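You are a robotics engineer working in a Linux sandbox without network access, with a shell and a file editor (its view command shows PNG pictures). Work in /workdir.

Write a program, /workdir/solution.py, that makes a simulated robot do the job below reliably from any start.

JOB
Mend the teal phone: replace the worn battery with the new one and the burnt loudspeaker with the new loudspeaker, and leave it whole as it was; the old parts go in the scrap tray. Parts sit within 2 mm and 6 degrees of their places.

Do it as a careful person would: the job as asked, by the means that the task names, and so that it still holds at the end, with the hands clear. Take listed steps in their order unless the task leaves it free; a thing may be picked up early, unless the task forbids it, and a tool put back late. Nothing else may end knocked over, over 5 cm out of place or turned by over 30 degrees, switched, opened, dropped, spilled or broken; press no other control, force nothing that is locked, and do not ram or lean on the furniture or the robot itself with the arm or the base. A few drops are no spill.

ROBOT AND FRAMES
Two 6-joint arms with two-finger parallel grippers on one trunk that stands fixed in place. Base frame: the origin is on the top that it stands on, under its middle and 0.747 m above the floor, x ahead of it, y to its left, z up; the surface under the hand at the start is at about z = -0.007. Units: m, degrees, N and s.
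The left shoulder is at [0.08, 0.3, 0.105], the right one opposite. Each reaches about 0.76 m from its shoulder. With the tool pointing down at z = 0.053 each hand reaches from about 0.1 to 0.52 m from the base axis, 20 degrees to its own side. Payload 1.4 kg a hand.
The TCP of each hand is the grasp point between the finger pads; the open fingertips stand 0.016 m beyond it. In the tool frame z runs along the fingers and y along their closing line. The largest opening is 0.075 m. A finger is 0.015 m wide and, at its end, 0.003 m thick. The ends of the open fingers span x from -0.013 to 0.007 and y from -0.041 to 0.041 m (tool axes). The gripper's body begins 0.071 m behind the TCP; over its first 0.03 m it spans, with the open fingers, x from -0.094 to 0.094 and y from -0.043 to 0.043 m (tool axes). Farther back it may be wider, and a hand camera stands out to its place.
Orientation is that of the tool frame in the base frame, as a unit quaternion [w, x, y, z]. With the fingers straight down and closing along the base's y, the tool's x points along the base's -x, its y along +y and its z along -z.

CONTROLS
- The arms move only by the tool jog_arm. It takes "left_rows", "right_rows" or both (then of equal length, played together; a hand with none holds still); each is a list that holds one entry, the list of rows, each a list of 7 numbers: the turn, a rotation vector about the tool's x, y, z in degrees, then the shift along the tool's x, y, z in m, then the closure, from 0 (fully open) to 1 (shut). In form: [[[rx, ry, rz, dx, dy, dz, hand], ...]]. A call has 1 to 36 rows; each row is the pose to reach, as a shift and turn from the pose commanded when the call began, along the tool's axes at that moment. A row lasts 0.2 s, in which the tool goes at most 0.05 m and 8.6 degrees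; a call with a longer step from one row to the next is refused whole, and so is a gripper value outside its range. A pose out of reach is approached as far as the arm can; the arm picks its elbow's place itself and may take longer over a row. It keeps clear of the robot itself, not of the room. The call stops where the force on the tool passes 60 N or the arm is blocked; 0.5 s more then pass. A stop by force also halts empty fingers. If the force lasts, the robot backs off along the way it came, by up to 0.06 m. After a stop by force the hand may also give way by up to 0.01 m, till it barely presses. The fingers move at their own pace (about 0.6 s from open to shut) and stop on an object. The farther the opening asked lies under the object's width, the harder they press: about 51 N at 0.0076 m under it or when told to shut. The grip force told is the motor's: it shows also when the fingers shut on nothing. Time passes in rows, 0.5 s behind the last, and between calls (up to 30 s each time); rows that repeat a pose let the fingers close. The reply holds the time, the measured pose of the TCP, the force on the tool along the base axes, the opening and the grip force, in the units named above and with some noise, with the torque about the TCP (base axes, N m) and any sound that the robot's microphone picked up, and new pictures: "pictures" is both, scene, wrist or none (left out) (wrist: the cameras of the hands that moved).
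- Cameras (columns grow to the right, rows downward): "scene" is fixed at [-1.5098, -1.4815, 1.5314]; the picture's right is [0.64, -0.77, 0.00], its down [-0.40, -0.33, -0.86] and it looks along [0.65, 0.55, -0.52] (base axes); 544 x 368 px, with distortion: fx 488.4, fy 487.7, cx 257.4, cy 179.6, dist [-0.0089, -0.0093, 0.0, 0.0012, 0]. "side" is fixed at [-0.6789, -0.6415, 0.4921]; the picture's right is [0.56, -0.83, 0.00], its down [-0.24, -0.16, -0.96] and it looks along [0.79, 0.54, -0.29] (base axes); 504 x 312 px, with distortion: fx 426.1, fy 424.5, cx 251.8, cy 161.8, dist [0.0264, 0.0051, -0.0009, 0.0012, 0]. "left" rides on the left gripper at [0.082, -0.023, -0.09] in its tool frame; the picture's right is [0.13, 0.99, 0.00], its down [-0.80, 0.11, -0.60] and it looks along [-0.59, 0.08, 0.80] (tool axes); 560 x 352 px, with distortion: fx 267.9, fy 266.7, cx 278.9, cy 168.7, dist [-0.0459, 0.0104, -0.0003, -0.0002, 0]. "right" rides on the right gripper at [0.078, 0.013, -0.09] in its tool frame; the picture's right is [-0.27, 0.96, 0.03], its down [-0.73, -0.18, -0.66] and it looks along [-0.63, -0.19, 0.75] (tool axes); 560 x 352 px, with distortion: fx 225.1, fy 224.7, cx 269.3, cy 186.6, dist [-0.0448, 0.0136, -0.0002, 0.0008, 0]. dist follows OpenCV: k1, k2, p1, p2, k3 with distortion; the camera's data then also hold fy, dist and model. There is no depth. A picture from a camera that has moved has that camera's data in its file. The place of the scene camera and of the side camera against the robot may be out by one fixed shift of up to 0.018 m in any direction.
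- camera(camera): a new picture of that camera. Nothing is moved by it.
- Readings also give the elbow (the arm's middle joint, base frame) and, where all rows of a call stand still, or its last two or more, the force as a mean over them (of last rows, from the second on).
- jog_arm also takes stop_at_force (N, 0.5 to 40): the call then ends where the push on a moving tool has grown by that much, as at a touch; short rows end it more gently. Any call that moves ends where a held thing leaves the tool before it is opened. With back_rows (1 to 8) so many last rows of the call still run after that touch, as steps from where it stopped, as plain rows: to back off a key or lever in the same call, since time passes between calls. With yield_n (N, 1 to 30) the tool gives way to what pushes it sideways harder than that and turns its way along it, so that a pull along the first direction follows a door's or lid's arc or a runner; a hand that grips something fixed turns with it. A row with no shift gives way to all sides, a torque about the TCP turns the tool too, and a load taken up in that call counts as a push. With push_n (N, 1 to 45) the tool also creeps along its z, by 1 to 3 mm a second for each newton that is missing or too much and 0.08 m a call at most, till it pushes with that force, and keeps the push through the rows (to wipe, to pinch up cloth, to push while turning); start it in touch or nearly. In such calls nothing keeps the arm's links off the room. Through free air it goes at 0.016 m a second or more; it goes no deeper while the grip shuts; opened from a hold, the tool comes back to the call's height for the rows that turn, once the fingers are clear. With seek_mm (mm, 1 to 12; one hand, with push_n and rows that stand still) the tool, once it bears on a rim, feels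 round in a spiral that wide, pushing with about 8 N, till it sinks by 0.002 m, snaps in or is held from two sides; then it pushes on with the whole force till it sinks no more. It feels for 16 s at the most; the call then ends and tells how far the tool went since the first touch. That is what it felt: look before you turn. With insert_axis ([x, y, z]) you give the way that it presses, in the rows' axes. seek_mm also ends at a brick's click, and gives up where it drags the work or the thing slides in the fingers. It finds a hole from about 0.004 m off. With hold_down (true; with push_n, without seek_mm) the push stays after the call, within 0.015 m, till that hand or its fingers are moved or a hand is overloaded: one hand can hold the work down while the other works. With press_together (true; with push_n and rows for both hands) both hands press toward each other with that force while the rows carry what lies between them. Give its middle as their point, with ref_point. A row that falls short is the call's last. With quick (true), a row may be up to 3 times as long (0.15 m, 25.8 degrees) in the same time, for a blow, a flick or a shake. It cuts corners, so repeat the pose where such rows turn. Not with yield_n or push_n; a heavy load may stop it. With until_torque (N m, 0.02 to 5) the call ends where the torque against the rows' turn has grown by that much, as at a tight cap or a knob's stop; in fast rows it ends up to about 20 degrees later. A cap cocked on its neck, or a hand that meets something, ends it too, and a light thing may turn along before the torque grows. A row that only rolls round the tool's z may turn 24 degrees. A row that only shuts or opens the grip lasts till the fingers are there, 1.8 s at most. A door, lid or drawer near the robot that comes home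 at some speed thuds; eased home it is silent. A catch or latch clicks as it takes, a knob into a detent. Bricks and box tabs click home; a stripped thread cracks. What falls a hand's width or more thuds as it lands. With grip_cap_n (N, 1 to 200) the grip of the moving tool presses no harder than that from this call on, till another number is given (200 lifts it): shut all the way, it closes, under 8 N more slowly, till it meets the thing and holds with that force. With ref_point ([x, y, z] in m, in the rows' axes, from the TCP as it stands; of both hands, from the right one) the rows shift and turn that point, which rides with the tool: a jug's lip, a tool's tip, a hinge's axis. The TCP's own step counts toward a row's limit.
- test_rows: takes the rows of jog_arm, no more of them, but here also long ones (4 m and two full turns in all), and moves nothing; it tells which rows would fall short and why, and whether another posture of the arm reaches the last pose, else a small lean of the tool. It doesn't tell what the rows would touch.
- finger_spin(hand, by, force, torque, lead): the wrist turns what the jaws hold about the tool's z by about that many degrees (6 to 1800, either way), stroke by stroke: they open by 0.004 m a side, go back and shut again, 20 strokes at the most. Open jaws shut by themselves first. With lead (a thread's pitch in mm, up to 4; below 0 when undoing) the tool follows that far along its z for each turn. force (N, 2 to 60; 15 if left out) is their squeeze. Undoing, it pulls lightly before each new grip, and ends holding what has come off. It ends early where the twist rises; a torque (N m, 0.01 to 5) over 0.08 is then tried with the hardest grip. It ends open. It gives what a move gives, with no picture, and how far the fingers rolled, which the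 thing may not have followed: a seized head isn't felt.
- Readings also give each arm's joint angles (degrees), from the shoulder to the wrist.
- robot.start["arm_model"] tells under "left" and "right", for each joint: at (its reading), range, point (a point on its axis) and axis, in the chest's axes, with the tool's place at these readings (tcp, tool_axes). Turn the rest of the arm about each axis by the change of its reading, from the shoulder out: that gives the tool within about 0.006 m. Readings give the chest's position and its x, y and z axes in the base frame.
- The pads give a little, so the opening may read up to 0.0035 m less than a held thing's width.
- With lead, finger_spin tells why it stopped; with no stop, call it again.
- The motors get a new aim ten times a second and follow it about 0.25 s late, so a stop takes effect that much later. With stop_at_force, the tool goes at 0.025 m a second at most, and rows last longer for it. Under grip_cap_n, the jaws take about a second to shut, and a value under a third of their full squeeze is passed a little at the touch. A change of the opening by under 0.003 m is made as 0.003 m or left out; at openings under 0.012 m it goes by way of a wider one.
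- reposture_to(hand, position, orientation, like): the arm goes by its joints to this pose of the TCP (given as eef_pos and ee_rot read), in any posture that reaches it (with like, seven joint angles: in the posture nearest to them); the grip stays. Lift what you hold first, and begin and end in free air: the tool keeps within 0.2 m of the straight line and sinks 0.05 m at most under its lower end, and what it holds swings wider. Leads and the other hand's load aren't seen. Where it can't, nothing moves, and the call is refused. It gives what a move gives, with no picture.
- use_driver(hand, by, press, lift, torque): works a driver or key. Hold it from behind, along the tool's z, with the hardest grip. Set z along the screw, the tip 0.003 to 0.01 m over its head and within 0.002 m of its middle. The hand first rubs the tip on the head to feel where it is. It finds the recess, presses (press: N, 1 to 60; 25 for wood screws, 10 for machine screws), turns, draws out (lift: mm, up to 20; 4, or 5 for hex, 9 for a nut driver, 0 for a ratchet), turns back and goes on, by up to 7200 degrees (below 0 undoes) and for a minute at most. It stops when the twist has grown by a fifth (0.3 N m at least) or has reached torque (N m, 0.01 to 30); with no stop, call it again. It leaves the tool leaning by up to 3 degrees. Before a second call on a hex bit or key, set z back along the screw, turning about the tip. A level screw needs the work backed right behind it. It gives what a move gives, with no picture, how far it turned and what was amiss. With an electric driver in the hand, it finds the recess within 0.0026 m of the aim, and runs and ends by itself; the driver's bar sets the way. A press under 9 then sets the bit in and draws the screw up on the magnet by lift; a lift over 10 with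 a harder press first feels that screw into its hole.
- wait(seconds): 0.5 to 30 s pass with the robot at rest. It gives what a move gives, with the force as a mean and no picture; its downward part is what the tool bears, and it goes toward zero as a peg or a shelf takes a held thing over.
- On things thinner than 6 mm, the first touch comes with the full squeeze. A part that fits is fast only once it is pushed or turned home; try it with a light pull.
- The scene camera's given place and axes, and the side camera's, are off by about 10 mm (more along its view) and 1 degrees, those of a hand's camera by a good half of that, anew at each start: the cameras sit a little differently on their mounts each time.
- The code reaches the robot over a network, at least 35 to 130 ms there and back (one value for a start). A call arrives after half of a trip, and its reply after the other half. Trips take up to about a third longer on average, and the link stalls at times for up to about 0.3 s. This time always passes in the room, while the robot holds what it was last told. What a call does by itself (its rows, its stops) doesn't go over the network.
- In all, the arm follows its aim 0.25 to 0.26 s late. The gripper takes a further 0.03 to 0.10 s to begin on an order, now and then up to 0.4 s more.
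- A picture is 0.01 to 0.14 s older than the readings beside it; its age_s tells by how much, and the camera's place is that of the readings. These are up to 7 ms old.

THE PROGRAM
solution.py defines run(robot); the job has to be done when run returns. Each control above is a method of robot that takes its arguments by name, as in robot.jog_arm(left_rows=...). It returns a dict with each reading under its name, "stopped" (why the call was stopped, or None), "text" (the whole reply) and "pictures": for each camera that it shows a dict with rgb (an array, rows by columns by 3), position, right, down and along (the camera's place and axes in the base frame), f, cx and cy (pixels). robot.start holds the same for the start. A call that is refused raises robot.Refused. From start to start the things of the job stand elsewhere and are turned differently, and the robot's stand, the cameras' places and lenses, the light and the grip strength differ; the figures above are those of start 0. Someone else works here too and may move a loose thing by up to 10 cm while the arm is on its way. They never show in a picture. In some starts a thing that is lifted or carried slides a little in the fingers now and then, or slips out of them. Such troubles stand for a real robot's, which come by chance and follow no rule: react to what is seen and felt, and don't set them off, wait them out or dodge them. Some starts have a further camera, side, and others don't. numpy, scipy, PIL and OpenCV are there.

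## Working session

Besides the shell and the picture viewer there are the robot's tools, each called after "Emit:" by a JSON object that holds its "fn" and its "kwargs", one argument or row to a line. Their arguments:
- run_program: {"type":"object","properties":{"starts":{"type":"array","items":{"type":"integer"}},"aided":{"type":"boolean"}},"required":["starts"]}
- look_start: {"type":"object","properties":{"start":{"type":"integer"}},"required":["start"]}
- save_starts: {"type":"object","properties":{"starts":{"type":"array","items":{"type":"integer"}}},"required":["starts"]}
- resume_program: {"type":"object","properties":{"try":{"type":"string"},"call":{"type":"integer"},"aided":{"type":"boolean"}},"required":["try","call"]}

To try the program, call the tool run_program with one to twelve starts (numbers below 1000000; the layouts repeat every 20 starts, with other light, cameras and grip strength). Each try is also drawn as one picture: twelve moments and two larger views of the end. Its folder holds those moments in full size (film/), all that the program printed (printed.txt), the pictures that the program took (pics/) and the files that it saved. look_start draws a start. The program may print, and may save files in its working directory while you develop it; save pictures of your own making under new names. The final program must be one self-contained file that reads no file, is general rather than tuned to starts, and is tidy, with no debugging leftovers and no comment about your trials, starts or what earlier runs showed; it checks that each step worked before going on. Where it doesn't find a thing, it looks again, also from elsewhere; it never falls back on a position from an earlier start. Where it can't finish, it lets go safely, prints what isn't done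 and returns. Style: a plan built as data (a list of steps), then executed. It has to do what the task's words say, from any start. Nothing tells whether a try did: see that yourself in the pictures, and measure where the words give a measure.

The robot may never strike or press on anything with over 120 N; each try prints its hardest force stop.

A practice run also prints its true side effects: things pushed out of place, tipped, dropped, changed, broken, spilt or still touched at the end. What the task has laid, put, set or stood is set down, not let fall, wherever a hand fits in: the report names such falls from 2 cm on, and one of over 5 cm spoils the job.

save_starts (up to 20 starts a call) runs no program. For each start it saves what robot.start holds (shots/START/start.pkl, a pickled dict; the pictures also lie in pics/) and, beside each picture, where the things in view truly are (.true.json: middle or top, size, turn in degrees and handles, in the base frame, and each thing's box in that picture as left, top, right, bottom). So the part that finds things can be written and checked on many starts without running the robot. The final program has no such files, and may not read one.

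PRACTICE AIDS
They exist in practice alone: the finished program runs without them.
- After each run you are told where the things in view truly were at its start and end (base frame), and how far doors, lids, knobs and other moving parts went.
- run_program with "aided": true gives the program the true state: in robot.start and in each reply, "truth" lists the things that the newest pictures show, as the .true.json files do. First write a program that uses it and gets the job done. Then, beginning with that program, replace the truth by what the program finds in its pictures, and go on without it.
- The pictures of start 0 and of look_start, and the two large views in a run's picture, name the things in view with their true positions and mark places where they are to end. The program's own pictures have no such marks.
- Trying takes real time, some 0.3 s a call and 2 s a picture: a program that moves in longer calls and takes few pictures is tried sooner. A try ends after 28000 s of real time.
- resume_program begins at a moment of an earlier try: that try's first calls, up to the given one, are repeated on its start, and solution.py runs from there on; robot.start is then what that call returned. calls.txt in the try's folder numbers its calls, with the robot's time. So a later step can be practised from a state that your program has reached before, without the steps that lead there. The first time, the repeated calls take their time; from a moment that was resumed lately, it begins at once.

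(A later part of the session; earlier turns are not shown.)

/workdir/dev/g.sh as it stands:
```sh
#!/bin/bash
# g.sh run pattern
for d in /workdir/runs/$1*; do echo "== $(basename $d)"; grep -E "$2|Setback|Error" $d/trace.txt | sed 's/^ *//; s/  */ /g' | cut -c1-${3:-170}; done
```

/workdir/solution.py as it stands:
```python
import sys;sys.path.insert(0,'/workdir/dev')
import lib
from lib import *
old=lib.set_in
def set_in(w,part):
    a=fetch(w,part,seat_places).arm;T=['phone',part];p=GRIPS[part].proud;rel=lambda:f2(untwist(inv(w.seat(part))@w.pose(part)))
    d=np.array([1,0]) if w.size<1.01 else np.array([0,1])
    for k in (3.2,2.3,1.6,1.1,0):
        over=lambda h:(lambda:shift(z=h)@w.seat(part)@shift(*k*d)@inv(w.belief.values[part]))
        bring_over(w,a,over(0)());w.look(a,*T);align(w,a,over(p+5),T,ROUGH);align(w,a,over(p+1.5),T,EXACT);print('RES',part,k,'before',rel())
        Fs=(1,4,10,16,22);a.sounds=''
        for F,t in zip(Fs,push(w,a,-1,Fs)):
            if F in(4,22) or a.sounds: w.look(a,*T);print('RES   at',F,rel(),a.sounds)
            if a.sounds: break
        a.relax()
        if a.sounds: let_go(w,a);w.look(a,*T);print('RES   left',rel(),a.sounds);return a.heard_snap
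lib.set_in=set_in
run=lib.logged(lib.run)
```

```bash
cd /workdir && dev/g.sh 030 "RES |PRESSED|TRAY there|mended" | sed -E 's/RES //; s/ -?[0-9.]+ -?[0-9.]+ -?[0-9.]+( |$)(snap|pop|$)/ \2/' | awk '/before|==/{printf "\n"} {printf "%s; ",$0}'
```

```text
== 030_start0; TRAY there [ 0. 0. 0. 415.] [1624. 0. 0. 0.]; TRAY there [ 0. 78. 117. 462.] [1776. 3. 0. 0.]; 
new battery 3.2 before 3.06 0.14 2.34 ; at 4 3.63 -0.06 1.16 ; at 22 3.72 -0.02 0.47 ; 
new battery 2.3 before 1.99 -0.05 2.78 ; at 4 2.40 -0.10 1.50 ; at 22 2.61 0.07 0.92 ; 
new battery 1.6 before 0.10 0.04 3.11 ; at 4 -0.15 0.15 1.55 ; at 16 -0.35 -0.10 0.35 snap; left -0.23 -0.05 0.29 snap; 
new speaker 3.2 before 3.27 -0.18 2.60 ; at 4 3.08 0.02 1.20 ; at 22 3.25 -0.12 0.82 ; 
new speaker 2.3 before 2.33 -0.30 2.53 ; at 4 2.77 -0.62 1.10 ; at 22 2.85 -0.78 0.86 ; 
new speaker 1.6 before 1.78 0.28 2.91 ; at 4 0.46 -0.64 0.76 ; at 10 0.13 -0.38 -0.27 snap; left 0.05 -0.36 -0.19 snap; 
upper cover 3.2 before 3.28 -0.12 2.73 ; at 4 3.73 -0.20 0.35 ; at 22 3.80 -0.14 -0.08 ; 
upper cover 2.3 before 2.06 0.27 3.64 ; at 4 0.03 -0.02 1.52 ; at 10 -0.06 -0.02 0.51 snap; left -0.05 0.02 0.32 snap; 
lower cover 3.2 before 3.11 -0.10 2.67 ; at 4 3.84 -0.33 1.15 ; at 22 3.97 0.01 -0.01 ; 
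lower cover 2.3 before 2.58 -0.19 2.89 ; at 4 2.57 -0.26 0.82 ; at 22 2.75 -0.35 0.09 ; 
lower cover 1.6 before 1.91 0.08 2.97 ; at 4 2.50 -0.35 1.32 ; at 22 2.54 -0.25 0.12 ; 
lower cover 1.1 before 0.35 0.32 2.84 ; at 4 -0.24 0.47 1.36 ; at 10 -0.44 0.08 0.36 snap; left -0.19 0.07 0.28 snap; 
shell 3.2 before 1.69 -0.17 3.89 ; at 4 0.55 -0.01 2.17 ; at 22 0.17 0.10 0.30 snap; left 0.17 0.03 0.40 snap; The phone is mended.; 
== 030_start1; TRAY there [ 0. 0. 0. 266.] [1627. 58. 191. 0.]; TRAY there [ 0. 77. 125. 442.] [1443. 59. 118. 0.]; 
new battery 3.2 before 0.12 2.90 2.92 ; at 4 -0.58 3.60 1.50 ; at 22 -0.23 3.71 0.87 ; 
new battery 2.3 before -0.07 2.51 2.86 ; at 4 -0.28 2.75 1.33 ; at 22 -0.02 2.83 0.90 ; 
new battery 1.6 before -0.25 0.39 2.56 ; at 4 -0.38 0.39 1.40 ; at 10 -0.26 -0.02 0.19 snap; left -0.31 -0.04 0.13 snap; 
new speaker 3.2 before -0.35 3.22 2.44 ; at 4 -0.73 3.83 1.79 ; at 22 -0.49 3.53 1.23 ; 
new speaker 2.3 before -0.02 2.40 3.15 ; at 4 -0.64 3.27 0.98 ; at 22 -0.37 2.95 0.44 ; 
new speaker 1.6 before 0.19 1.72 2.86 ; at 4 -0.37 2.64 0.74 ; at 22 -0.10 2.33 0.21 ; 
new speaker 1.1 before 0.79 0.68 2.90 ; at 4 0.04 -0.18 0.27 ; at 10 0.23 -0.76 -0.87 snap; left 0.10 -0.61 -0.76 snap; 
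upper cover 3.2 before 0.18 3.47 3.27 ; at 4 -0.56 3.05 1.99 ; at 22 -0.62 3.00 1.67 ; 
upper cover 2.3 before -0.30 0.38 2.55 ; at 4 -0.64 0.16 1.79 ; at 16 -0.40 0.05 0.70 snap; left -0.10 -0.20 0.28 snap; 
lower cover 3.2 before 0.07 3.03 2.69 ; at 4 -0.34 3.56 1.28 ; at 22 -0.23 3.52 1.11 ; 
lower cover 2.3 before 0.06 2.31 3.18 ; at 4 -0.95 2.93 1.43 ; at 22 -0.57 2.89 0.07 ; 
lower cover 1.6 before 0.10 0.53 3.16 ; at 4 -0.21 0.53 1.44 ; at 16 -0.08 0.07 0.13 snap; left -0.28 0.02 0.50 snap; 
shell 3.2 before 1.17 3.53 6.68 ; at 4 1.01 3.38 6.92 ; at 22 1.02 3.24 6.61 ; 
shell 2.3 before -0.05 0.61 3.13 ; at 4 -0.22 0.41 1.44 ; at 16 -0.22 0.18 0.38 snap; left 0.39 -0.08 -0.23 snap; The phone is mended.; 
```

```bash
cd /workdir; ls; wc -l src/*; cat dev/build.py; cat dev/r.sh dev/g.sh dev/b.sh
```

```text
dev
lay.py
pics
runs
shots
solution.py
src
start0
  111 src/a_geom.py
  117 src/b_model.py
  257 src/c_vision.py
   56 src/d_belief.py
  121 src/e_arm.py
  230 src/f_world.py
  150 src/g_motion.py
  147 src/h_search.py
  281 src/i_skills.py
   81 src/j_plan.py
 1551 total
import sys,glob
if sys.argv[1]=='final':
    s=''.join(open(f).read().rstrip('\n').lstrip('\n')+'\n\n\n' for f in sorted(glob.glob('/workdir/src/[a-z]_*.py')))
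    s=''.join(l for l in s.splitlines(True) if '# DEV' not in l).rstrip('\n')+'\n'
else:
    s="import sys;sys.path.insert(0,'/workdir/dev')\nimport lib\nrun=lib.logged(lib.run)\n"
    if len(sys.argv)>2: s+="lib.RESUME[0]=(%r,%d)\n"%(sys.argv[2],int(sys.argv[3]))
open('/workdir/solution.py','w').write(s)
#!/bin/bash
# short report
for d in /workdir/runs/$1*; do echo "== $(basename $d) $(grep STEP $d/trace.txt | tail -1 | sed 's/.*call/call/')"; grep -E "^Setback|Error|Not done|mended|PRESSED|PUSH -.*snap|RESTS|STEP (se|sc|in)" $d/trace.txt | awk '/^STEP/{s=$0;sub(/ cpu.*/,"",s);next} /RESTS/{printf "%.1f ",$8;next} /PUSH/{printf "[%d] ",-$2;next} /Not done/{if(!n++)print;next} /^Setback/{print "\n  " s ": " $0;next} {print}' | cut -c1-200; done
#!/bin/bash
# g.sh run pattern
for d in /workdir/runs/$1*; do echo "== $(basename $d)"; grep -E "$2|Setback|Error" $d/trace.txt | sed 's/^ *//; s/  */ /g' | cut -c1-${3:-170}; done
#!/bin/bash
# b.sh run n-th-setback lines
awk -v n=$2 '{print} /^Setback/{if(++k==n)exit}' /workdir/runs/$1/trace.txt | grep -v -E "settle|STATE" | tail -$3 | sed 's/  */ /g; s/| dq.*| F/| F/' | cut -c1-${4:-140}
```

```bash
cd /workdir; cat src/a_geom.py src/b_model.py src/c_vision.py
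```

```text
"""Mends the teal phone: a new battery and a new loudspeaker go in, the old ones to the scrap tray.

Lengths are in millimetres and angles in degrees. The hand cameras are compared with drawings of the
things; one Kalman filter keeps the things' poses, their scale and the errors of arms and cameras.
"""
from collections import namedtuple
from copy import deepcopy
from functools import lru_cache
from itertools import product

import cv2
import numpy as np
from numpy.linalg import inv, norm
from scipy.spatial.transform import Rotation

# ---------------------------------------------------------------------------------------- geometry


def shift(x=0.0, y=0.0, z=0.0):
    T = np.eye(4)
    T[:3, 3] = x, y, z
    return T


def turn(axis, angle):
    i, j = {"x": (1, 2), "y": (2, 0), "z": (0, 1)}[axis]
    T = np.eye(4)
    T[i, i] = T[j, j] = np.cos(np.radians(angle))
    T[j, i] = np.sin(np.radians(angle))
    T[i, j] = -T[j, i]
    return T


def zoom(percent):
    return np.diag([1 + percent / 100] * 3 + [1])


def twist(v):
    """Pose from a shift and a rotation vector."""
    T = shift(*v[:3])
    T[:3, :3] = cv2.Rodrigues(np.radians(np.asarray(v[3:6], float)))[0]
    return T


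def untwist(T):
    return np.r_[T[:3, 3], Rotation.from_matrix(T[:3, :3]).as_rotvec(degrees=True)]


def apply(T, points):
    return np.asarray(points) @ T[:3, :3].T + T[:3, 3]


def heading(T):
    return np.degrees(np.arctan2(T[1, 0], T[0, 0]))


def lean(T):
    return np.degrees(np.arccos(np.clip(T[2, 2], -1, 1)))


def flat(x, y, z, yaw):
    return shift(x, y, z) @ turn("z", yaw)


def slope(f, n):
    """Jacobian of f at the zero vector of length n."""
    here = f(np.zeros(n))
    return np.stack([(f(d * 1e-3) - here) * 1e3 for d in np.eye(n)], -1)


# -------------------------------------------------------------------------------------- kinematics

TIP = 16.3
TCP_TO_HAND = shift(z=TIP) @ turn("y", 180)
JOINT_LOW = np.array([-140, -70, 8, -85, 10, -112])
JOINT_HIGH = np.array([140, 85, 165, 84.5, 170, 112])


def forward(q, side):
    """Hand frame (at the fingertips, z up the fingers, x away from the camera) and its Jacobian."""
    chain = [((60, 300 * side, 105), "z", -side, q[0]), ((20, 0, 0), "y", 1, q[1]),
             ((0, 0, 264), "y", 1, q[2]), ((-60, 0, 245), "y", 1, q[3]),
             ((0, 0, 73.6), "x", -side, q[4] - 90), ((0, 0, 0), "z", -side, q[5])]
    T, axes, origins = np.eye(4), [], []
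    for link, axis, sign, angle in chain:
        T = T @ shift(*link) @ turn(axis, sign * angle)
        axes.append(sign * T[:3, "xyz".index(axis)])
        origins.append(T[:3, 3])
    T = T @ shift(44, 0, 166.7) @ TCP_TO_HAND
    return T, np.vstack([np.radians(np.cross(axes, T[:3, 3] - origins)).T, np.transpose(axes)])


def pose_error(goal, T):
    return np.r_[goal[:3, 3] - T[:3, 3], untwist(goal @ inv(T))[3:]]


def inverse(goal, side, q=None):
    """Joint angles for a hand pose, NaN where there are none."""
    if q is None:
        bearing = np.degrees(np.arctan2(goal[1, 3] - 300 * side, goal[0, 3] - 60))
        q = [-side * bearing, 25, 80, 75, 90, side * ((heading(goal) - bearing + 180) % 360 - 180)]
    q = np.array(q, float)
    for _ in range(20):
        T, J = forward(q, side)
        step = np.linalg.solve(J, pose_error(goal, T))
        q += step * min(1, 20 / (abs(step).max() + 1e-9))
        if abs(step).max() < 1e-2:
            return q
    return np.full(6, np.nan)


# ---------------------------------------------------------------------------- drawings of the things

Face = namedtuple("Face", "points colour weight")

# Rounded slabs, back to front: x, y, length, width, corner radius, top, thickness, colour, edge weight.
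SLABS = {
    "holder": [
        (0, 0, 163.3, 96, 7.4, -33.9, 6, (88, 93, 91), 1),
        (-70.9, 0, 4.4, 39.4, 0.1, -33.9, 0, (66, 70, 69), 0.3)],
    "frame": [
        (0, 0, 131, 61.3, 8.3, -8.2, 1.5, (38, 44, 44), 1),
        (0, 0, 127, 57.5, 6.5, -6.2, 2, (48, 53, 52), 0),
        (10.5, 0, 8.5, 34.5, 0.1, -6.2, 0, (28, 31, 31), 0.7),
        (-24.2, 0, 8.5, 34.5, 0.1, -6.2, 0, (28, 31, 31), 0.7),
        (-52.55, 13.25, 16.15, 21.6, 2, -5.05, 1.1, (49, 83, 55), 1),
        (-56.95, 5.9, 6.65, 8.1, 0.2, -3.3, 1.7, (100, 110, 106), 1),
        (-52, 17.5, 8, 8, 4, -3.3, 1.7, (85, 92, 85), 1),
        (37.75, 16.85, 15.45, 14.3, 1.4, -5.5, 0.7, (32, 52, 38), 1),
        (44.5, -7.25, 29.55, 33.1, 1.4, -5.1, 1.1, (42, 70, 44), 1),
        (37.75, 16.45, 11.5, 10.55, 0.2, -3.7, 1.4, (91, 101, 94), 1),
        (54.15, -12.6, 6.55, 10.3, 0.2, -3.8, 1.3, (30, 34, 32), 1),
        (42.55, -8.65, 13.4, 19.15, 0.2, -3.5, 1.6, (120, 76, 44), 1),
        (53.5, 16.35, 9.45, 9.45, 0.4, -3.6, 2.6, (85, 94, 88), 1),
        (53.7, 16.45, 8.4, 8.4, 4.2, -3.6, 0, (22, 26, 27), 1)],
    "shell": [
        (0, 0, 131, 61.45, 8.3, 0, 8.2, (30, 92, 88), 1),
        (54.35, 16.6, 15.6, 15.4, 4.7, 0, 0, (28, 32, 31), 1),
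        (56.5, 3, 4, 4, 2, 0, 0, (110, 120, 100), 1),
        (-42.8, 0, 2.4, 15.3, 0.1, 0, 0, (45, 105, 100), 0.3)],
    "upper cover": [
        (0, 27.4, 28, 1, 0.2, -1, 4, (30, 37, 42), 0),
        (0, -27.4, 28, 1, 0.2, -1, 4, (30, 37, 42), 0),
        (0, 0, 38.5, 55.85, 3, 0, 0.9, (36, 43, 48), 1),
        (11.55, 16.45, 9.1, 9.1, 4.55, 0, 0, (58, 64, 66), 0.5),
        (11.55, 16.45, 7.1, 7.1, 3.55, 0, 0, (12, 13, 14), 1),
        (-7.6, 17.65, 6.8, 6.8, 0.1, 0, 0, (105, 116, 113), 1),
        (-7.6, 17.65, 4.4, 4.4, 0.1, 0, 0, (65, 72, 70), 0),
        (8.2, -18.4, 6.8, 6.8, 0.1, 0, 0, (105, 116, 113), 1),
        (8.2, -18.4, 4.4, 4.4, 0.1, 0, 0, (65, 72, 70), 0)],
    "lower cover": [
        (0, 27.4, 10, 1, 0.2, -1, 4, (30, 37, 42), 0),
        (0, -27.4, 10, 1, 0.2, -1, 4, (30, 37, 42), 0),
        (0, 0, 19.9, 55.85, 3, 0, 0.9, (42, 50, 56), 1),
        (0.2, 13.7, 3.6, 16, 0.1, 0, 0, (56, 64, 70), 0.3),
        (0, -11.8, 11.2, 19.3, 0.1, 0, 0, (18, 21, 22), 0.7)] + [
        (0, -3.9 - 2.17 * bar, 9, 0.8, 0.1, 0, 0, (85, 92, 92), 0.3) for bar in range(8)],
    "worn battery": [
        (0, 0, 63, 49.6, 1.1, 0, 3.8, (100, 110, 108), 1),
        (29.3, 0, 4.4, 48.8, 0.3, 0, 0, (115, 102, 25), 1),
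        (-20.6, -14.2, 10.5, 10.5, 0.1, 0, 0, (60, 66, 66), 0.3)],
    "burnt speaker": [
        (0, 0, 13.45, 21.4, 1.6, 0, 4, (84, 68, 46), 1),
        (0, 1.5, 9.15, 13.45, 0.1, 0, 0, (55, 42, 29), 1),
        (0, 1.5, 5.85, 9.65, 0.1, 0, 0, (35, 38, 35), 1),
        (2.7, -8.35, 2.95, 1.95, 0.1, 0, 0, (129, 116, 65), 1),
        (-2.7, -8.35, 2.95, 1.95, 0.1, 0, 0, (129, 116, 65), 1)],
    "new battery": [
        (0, 0, 63, 49.6, 1.1, 0, 3.8, (37, 71, 115), 1),
        (29.1, 0, 4.3, 47.7, 0.1, 0, 0, (123, 98, 17), 1),
        (29.1, -11.6, 4.3, 8, 0.1, 0, 0, (97, 79, 37), 0.5),
        (-19.9, -14.1, 10.7, 10.7, 0.1, 0, 0, (100, 120, 142), 0.5)],
    "new speaker": [
        (0, 0, 13.45, 21.4, 1.6, 0, 4, (158, 156, 146), 1),
        (0, 1.5, 9.15, 13.45, 0.1, 0, 0, (77, 76, 72), 1),
        (0, 1.5, 5.85, 9.65, 0.1, 0, 0, (29, 29, 27), 1),
        (2.7, -8.35, 2.95, 1.95, 0.1, 0, 0, (80, 68, 38), 1),
        (-2.7, -8.35, 2.95, 1.95, 0.1, 0, 0, (80, 68, 38), 1)],
}
PATCHES = {"upper cover": [((115, 85, 65), [(3.7, -0.6), (0.2, 3), (-9.7, 1.9), (-12.7, -4.2), (-9.1, -10.3), (0, -10.9), (3.6, -7.3)])]}
SEATS = {"shell": (0, 0, 0), "upper cover": (42.5, 0, -1.25), "lower cover": (-52.6, 0, -1.25),
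         "worn battery": (-6.8, 0, -2.5), "burnt speaker": (-52.6, -11.5, -2.2),
         "new battery": (-6.8, 0, -2.5), "new speaker": (-52.6, -11.5, -2.2)}
HEIGHT = {"phone": 40.5, "shell": 8.2, "upper cover": 5, "lower cover": 5, "worn battery": 3.8, "burnt speaker": 4,
          "new battery": 3.8, "new speaker": 4}
MAIN = {name: int(np.argmax([slab[2] * slab[3] for slab in slabs])) for name, slabs in SLABS.items()}
FINGER = np.array([[-6, 26, 80.4], [-6.01, 22.84, 65.4], [-6.17, 7.34, 28.68], [-5.94, 2.71, 1.6],
                   [-6.13, 0, 1.6], [6.25, -0.72, 3.17], [57.84, 2.87, 58.6], [80, 4, 82.4]])


def radius(name):
    return np.hypot(*SLABS[name][MAIN[name]][2:4]) / 2


def subdivide(corners, pitch):
    """A closed outline with no segment longer than pitch."""
    return np.vstack([np.linspace(a, b, int(norm(b - a) / pitch) + 1, endpoint=False)
                      for a, b in zip(corners, np.roll(corners, -1, 0))])


def slab_faces(x, y, length, width, radius, top, thickness, colour, weight):
    corners = []
    for quarter, (sx, sy) in enumerate([(1, 1), (-1, 1), (-1, -1), (1, -1)]):
        for a in np.linspace(quarter, quarter + 1, 2 + int(1.5 * np.sqrt(radius))) * np.pi / 2:
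            corners.append([x + sx * (length / 2 - radius + 1e-3) + radius * np.cos(a),
                            y + sy * (width / 2 - radius + 1e-3) + radius * np.sin(a), top])
    rim, colour = subdivide(np.array(corners), np.clip(max(length, width) / 16, 1.5, 4)), np.float32(colour)
    wall = [Face(np.vstack([rim, rim - [0, 0, thickness]]), 0.5 * colour, None)] if thickness else []
    return wall + [Face(rim, colour, weight)]


@lru_cache(None)
def drawing(name):
    return [face for slab in SLABS[name] for face in slab_faces(*slab)] + [
        Face(subdivide(np.pad(corners, [(0, 0), (0, 1)]), 2), np.float32(colour), 1) for colour, corners in PATCHES.get(name, [])]


def placed(faces, T):
    return [face._replace(points=apply(T, face.points)) for face in faces]


def finger_faces(gap):
    rim = subdivide(FINGER + [0, gap / 2, 0], 2.5)
    front, colour = np.vstack([FINGER[:5], [-6, 0, FINGER[0, 2]]]) + [0, gap / 2, 0], np.float32((30, 35, 38))
    return [Face(points * [1, side, 1], colour, weight)
            for side in (1, -1) for points, weight in ((front, 0), (rim, 1.0 * (rim[:, 2] < 55)))]


# ------------------------------------------------------------------------------------------ vision

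OPPONENT = np.float32([[0.3, 0.5, 0.2], [0.8, -0.8, 0], [-0.35, -0.35, 0.7]])
FINE = 4


def blur(image, sigma):
    return cv2.GaussianBlur(image, (0, 0), sigma)


def gradients(image, sigma):
    """Gradients of brightness and hue: rows by columns by direction by channel."""
    smooth = blur(image, sigma) @ OPPONENT.T
    return np.stack([cv2.Sobel(smooth, -1, 1, 0), cv2.Sobel(smooth, -1, 0, 1)], 2) * np.float32(sigma / 8)


def edge_features(image, sigma, level=None):
    """Edges, of length 1 where clear: by twice their angle, whichever side is brighter, and signed along each axis."""
    g = gradients(image, sigma)
    strength = np.sqrt((g * g).sum((2, 3), keepdims=True)) + 1e-6
    full = strength + (level or 1.5 * np.median(strength) + 0.01 * image.mean())
    gx, gy = np.moveaxis(g / full, 2, 0)
    return [np.dstack([(gx * gx - gy * gy).sum(2), 2 * (gx * gy).sum(2)]) * (full / strength)[..., 0], gx, gy]


def sample(image, uv):
    return cv2.remap(image, uv.astype(np.float32), None, cv2.INTER_LINEAR, borderMode=cv2.BORDER_REPLICATE)


def nearest(image, uv):
    """Pixel values at uv, zero outside the picture."""
    padded = np.pad(image, [(1, 1), (1, 1)] + [(0, 0)] * (image.ndim - 2))
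    at = np.clip(np.rint(uv) + 1, 0, [image.shape[1] + 1, image.shape[0] + 1]).astype(int)
    return padded[at[..., 1], at[..., 0]]


class View:
    """One picture of a hand camera."""

    def __init__(self, picture):
        self.image = picture["rgb"].astype(np.float32)
        self.size = np.array(self.image.shape[1::-1])
        self.focal = np.array([picture["f"], picture.get("fy", picture["f"])])
        self.centre = np.array([picture["cx"], picture["cy"]])
        self.distortion = picture.get("dist", [0] * 5)
        pixels = cv2.resize(self.image, None, fx=0.125, fy=0.125, interpolation=cv2.INTER_AREA).reshape(-1, 3)
        tint = pixels[:, 1:].max(1) - pixels[:, 0]
        self.mat = np.median(pixels[tint >= np.percentile(tint, 88)], 0)
        self.edge_maps = {}

    def project(self, points):
        xy = np.clip(points[..., :2] / np.maximum(points[..., 2:], 5), -2.5, 2.5)
        x, y = xy[..., 0], xy[..., 1]
        r = x * x + y * y
        k1, k2, p1, p2, k3 = self.distortion
        radial = 1 + r * (k1 + r * (k2 + r * k3))
        return np.stack([x * radial + 2 * p1 * x * y + p2 * (r + 2 * x * x),
                         y * radial + 2 * p2 * x * y + p1 * (r + 2 * y * y)], -1) * self.focal + self.centre

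    def shows(self, uv, margin=3):
        return ((uv > margin) & (uv < self.size - 1 - margin)).all(-1)

    def edges(self, sigma):
        if sigma not in self.edge_maps:
            self.edge_maps[sigma] = np.dstack(edge_features(self.image, sigma))
        return self.edge_maps[sigma]

    def colours_at(self, points, before):
        """The colours seen at points (camera axes), and whether they show past the faces before them."""
        hidden = np.zeros(self.image.shape[:2], np.uint8)
        for face in before:
            cv2.fillPoly(hidden, [np.int32(self.project(face.points))], 1)
        uv = self.project(points)
        shown = self.shows(uv) & (points[..., 2] > 20) & (nearest(cv2.dilate(hidden, np.ones((9, 9))), uv) == 0)
        return sample(self.image, uv), shown


class Sketch:
    """Faces (in camera axes, back to front) drawn as the camera would see them, around those sought."""

    def __init__(self, view, behind, sought, before, margin):
        self.view, self.faces = view, behind + sought + before
        outlines = [view.project(face.points) for face in self.faces]
        own = range(len(behind), len(behind) + len(sought))
        extent = np.vstack([outlines[i] for i in own])
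        self.corner = np.clip(extent.min(0) - margin, 0, view.size - 8).astype(int)
        width, height = np.clip(extent.max(0) + margin, self.corner + 8, view.size).astype(int) - self.corner
        self.labels = np.zeros((height * FINE, width * FINE), np.uint8)
        for i, (face, uv) in enumerate(zip(self.faces, outlines)):
            polygon = np.rint(((uv - self.corner + 0.5) * FINE - 0.5) * 16).astype(np.int32)
            cv2.fillPoly(self.labels, [cv2.convexHull(polygon) if face.weight is None else polygon], i + 1, shift=4)
        self.real = view.image[self.corner[1]:, self.corner[0]:][:height, :width]
        self.coarse = self.labels[FINE // 2::FINE, FINE // 2::FINE]
        palette = np.zeros((256, 1, 3), np.uint8)
        palette[0] = np.median(self.real[self.coarse == self.coarse.min()], 0)
        palette[1:len(self.faces) + 1, 0] = [face.colour for face in self.faces]
        self.image = np.float32(cv2.resize(cv2.LUT(cv2.merge([self.labels] * 3), palette), (width, height),
                                           interpolation=cv2.INTER_AREA))
        self.collect_edges(own, outlines)

    def collect_edges(self, own, outlines):
        """Keeps the points of the sought outlines that nothing hides, with their normals in the picture."""
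        rows = []
        for i in own:
            points, _, weight = self.faces[i]
            if weight is not None and np.any(weight):
                along = np.roll(outlines[i], -1, 0) - outlines[i]
                length = norm(along, axis=1) + 1e-9
                rows.append(np.c_[(points + np.roll(points, -1, 0)) / 2, along[:, 1] / length, -along[:, 0] / length,
                                  weight * np.minimum(length / 4, 1), np.full(len(points), i + 1)])
        rows = np.vstack(rows)
        uv = self.view.project(rows[:, :3])
        front, around = (nearest(cv2.dilate(self.coarse, np.ones((n, n))), uv - self.corner) for n in (3, 7))
        in_sight = self.view.shows(uv) & (around <= own[-1] + 1)
        keep = in_sight & (front == rows[:, 6]) & (rows[:, 5] > 0.1)
        self.points, self.normals, self.weights, self.uv = rows[keep, :3], rows[keep, 3:5], rows[keep, 5], uv[keep]
        self.share = rows[in_sight, 5].sum() / rows[:, 5].sum()
        self.ids = rows[keep, 6].astype(int) - 1 - own[0]  # DEV

    def agreement(self, moves, sigma):
        """How well the picture's edges match the drawn ones (at most 1) for each move of the edge points."""
        drawn = nearest(gradients(self.image, np.hypot(sigma, 0.8)), self.uv - self.corner).reshape(-1, 6)
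        strength = norm(drawn, axis=1)
        (nx, ny), weights = self.normals.T, self.weights / (strength + 3)
        drawn = np.c_[strength * (nx * nx - ny * ny), strength * 2 * nx * ny, drawn] / 2
        seen = nearest(self.view.edges(sigma), self.uv + moves).reshape(len(moves), -1)
        return seen @ np.float32(drawn * weights[:, None]).ravel() / (weights @ strength + 1)

    def recoloured(self):
        """The drawing with each face in the shades that the picture has there."""
        image, covers = self.image.copy(), []
        for label in np.unique(self.coarse):
            left, top, w, h = cv2.boundingRect(cv2.dilate(np.uint8(self.coarse == label), np.ones((3, 3))))
            mask = np.uint8(self.labels[top * FINE:(top + h) * FINE, left * FINE:(left + w) * FINE] == label) * 240
            cover = cv2.resize(mask, (w, h), interpolation=cv2.INTER_AREA) / np.float32(240)
            covers.append((np.s_[top:top + h, left:left + w], cv2.merge([cover] * 3)))
        for power in (3, 1, 1):
            rest = self.real - blur(image, 0.8)
            for box, cover in covers:
                trust = blur(cover, 0.8) ** power
                image[box] += cover * cv2.blur(rest[box] * trust, (15, 15)) / (cv2.blur(trust, (15, 15)) + 0.003)
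        return blur(image, 0.8)

    def offsets(self, reach):
        """How far along its normal each edge lies from where it is drawn, and how sure that is."""
        def profile(image, uv, half):
            across = np.arange(-half, half + 0.1, 0.5)[:, None] * self.normals[:, None]
            values = sum(sample(image, (uv + k * self.normals[:, ::-1] * [1, -1])[:, None] + across) for k in (-1, 0, 1))
            return (values[:, 2:] - values[:, :-2]) / 3

        drawn = profile(self.recoloured(), self.uv - self.corner, 2.5)
        taper = np.hanning(drawn.shape[1] + 2)[1:-1]
        seen = np.lib.stride_tricks.sliding_window_view(profile(self.view.image, self.uv, 2.5 + reach), len(taper), 1)
        drawn = drawn.transpose(0, 2, 1)[:, None]
        energy = (drawn ** 2 * taper).sum((2, 3))
        match = (seen * drawn * taper).sum((2, 3)) / np.sqrt(energy * ((seen ** 2 * taper).sum((2, 3)) + 0.2 * energy) + 1e-6)
        best, each = np.clip(match.argmax(1), 1, match.shape[1] - 2), np.arange(len(match))
        low, peak, high = (match[each, best + k] for k in (-1, 0, 1))
        offset = (best + np.clip(0.5 * (low - high) / np.minimum(low - 2 * peak + high, -1e-6), -1, 1)) / 2 - reach
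        sure = np.clip(peak / 0.9, 0, 1) ** 4 * (peak >= np.maximum(low, high)) * energy[:, 0] / (energy[:, 0] + 100)
        return offset, sure * self.weights


Fit = namedtuple("Fit", "change covariance score share")


def fit(view, behind, faces, before, pose, scale, prior):
    """Finds the change of a thing's pose and scale, of covariance prior, that makes its faces match the picture."""
    def carry(change):
        return pose @ twist(change) @ zoom(scale + change[6])

    def draw(change, margin):
        sketch = Sketch(view, behind, placed(faces, carry(change)), before, margin)
        own = apply(inv(carry(change)), sketch.points)
        return sketch, slope(lambda d: view.project(apply(carry(change + d), own)), 7)

    change, root, limit = np.zeros(len(prior)), np.linalg.cholesky(prior), np.inf
    nothing = Fit(change, prior, 0.0, 0.0)
    while limit > 2:
        sketch, J = draw(change, 12)
        if len(J) < 8:
            return nothing
        _, sizes, ways = np.linalg.svd(J.reshape(-1, len(change)) @ root / np.sqrt(len(J)), full_matrices=False)
        spans, step = np.minimum(3.5 * sizes, limit), 1.0
        while np.prod(2 * (spans // step) + 1) * len(J) > 1.5e6:
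            step *= 1.26
        grid = np.stack(np.meshgrid(*[np.arange(-n, n + 1) * step / (size + 1e-9)
                                      for n, size in zip(spans // step, sizes)]), -1).reshape(-1, len(change))
        trials = grid @ ways @ root.T
        strain = (np.linalg.solve(root, (change + trials).T) ** 2).sum(0)
        scores = sketch.agreement(np.tensordot(trials, J, (1, 2)), max(1.0, round(0.7 * step, 1)))
        change, limit = change + trials[(scores - 0.004 * strain).argmax()], 1.5 * step
    stiffness = inv(prior)
    for reach in (3, 2, 1.5, 1.5):
        sketch, J = draw(change, 8)
        if len(J) < 8:
            return nothing
        offset, sure = sketch.offsets(reach)
        J, step = np.einsum("na,nak->nk", sketch.normals, J), np.zeros(len(change))
        for width in np.geomspace(reach, 0.5, 6):
            weighted = J.T * sure / (1 + ((offset - J @ step) / width) ** 2) / 0.5 ** 2
            covariance = inv(weighted @ J + stiffness)
            step = covariance @ (weighted @ offset - stiffness @ change)
        change = change + step
    view.last = sketch, offset, sure, offset - J @ step  # DEV
    agreement = sketch.agreement((J @ step)[None, :, None] * sketch.normals, 1.0)[0]
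    found = sure @ (abs(offset - J @ step) < 0.6) / (sketch.weights.sum() + 1)
    return Fit(change, covariance, (2 * agreement + found) / 3, sketch.share)


def bench_points(pitch, z):
    """A grid over the part of the bench that the arms work in: rows along y, columns along x."""
    x, y = np.meshgrid(np.arange(0, 600, pitch), np.arange(-620, 620, pitch))
    return np.float32(np.stack([x, y, np.full(x.shape, z)], -1))


@lru_cache(None)
def templates(name):
    """A drawing from above: millimetres per pixel, its main colour, and its edges for every ten degrees of turn."""
    length, width, main = *SLABS[name][MAIN[name]][2:4], np.float32(SLABS[name][MAIN[name]][7])
    pitch = max(np.hypot(length, width) / 36, 0.9)
    side, turned = 2 * int(np.hypot(length, width) / 2 / pitch) + 9, []
    for yaw in range(0, 360, 10):
        features = []
        for ground in (main + (60, 0, 60), main):
            plan = np.full((side * FINE, side * FINE, 3), ground, np.float32)
            for face in placed(drawing(name), turn("z", yaw)):
                if face.weight is not None:
                    cv2.fillPoly(plan, [np.int32((face.points[:, :2] / pitch + side / 2) * FINE)], face.colour.tolist())
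            features.append(edge_features(cv2.resize(plan, (side, side), interpolation=cv2.INTER_AREA), 1, 3))
        turned.append(features[0][:1] + features[1][1:])
    return pitch, main, turned


def likely_places(view, camera, name, z, before, allowed, count=3):
    """The level poses at height z at which a drawing best matches the picture as seen from above."""
    pitch, colour, turned = templates(name)
    points, half = bench_points(pitch, z), len(turned[0][0]) // 2
    image, shown = view.colours_at(apply(inv(camera), points), before)
    shown &= norm(points - camera[:3, 3], axis=-1) < min(400 * pitch, 600)
    left, top, width, height = cv2.boundingRect(np.uint8(shown))
    if min(width, height) < 8:
        return []
    points, image, shown = (a[top:top + height, left:left + width] for a in (points, image, shown))
    seen = [np.pad(feature * shown[..., None], [(half, half), (half, half), (0, 0)]) for feature in edge_features(image, 1, 3)]
    scores = np.array([sum(cv2.matchTemplate(a, b, cv2.TM_CCORR) for a, b in zip(seen, drawn)) for drawn in turned])
    tint = np.log((image + 10) / (colour + 10)) @ OPPONENT.T
    alike = np.where(shown, np.exp(-((tint / [1.5, 0.4, 0.4]) ** 2).sum(2)), 0.5)
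    best, places = scores.max(0) * blur(alike, half / 4) * allowed(points), []
    for _ in range(count):
        column, row = cv2.minMaxLoc(best)[3]
        places.append(flat(*points[row, column], 10 * scores[:, row, column].argmax()))
        view.peaks = getattr(view, "peaks", []) + [best.max() / 100]  # DEV
        cv2.circle(best, (column, row), half // 2, -1, -1)
    return places
```

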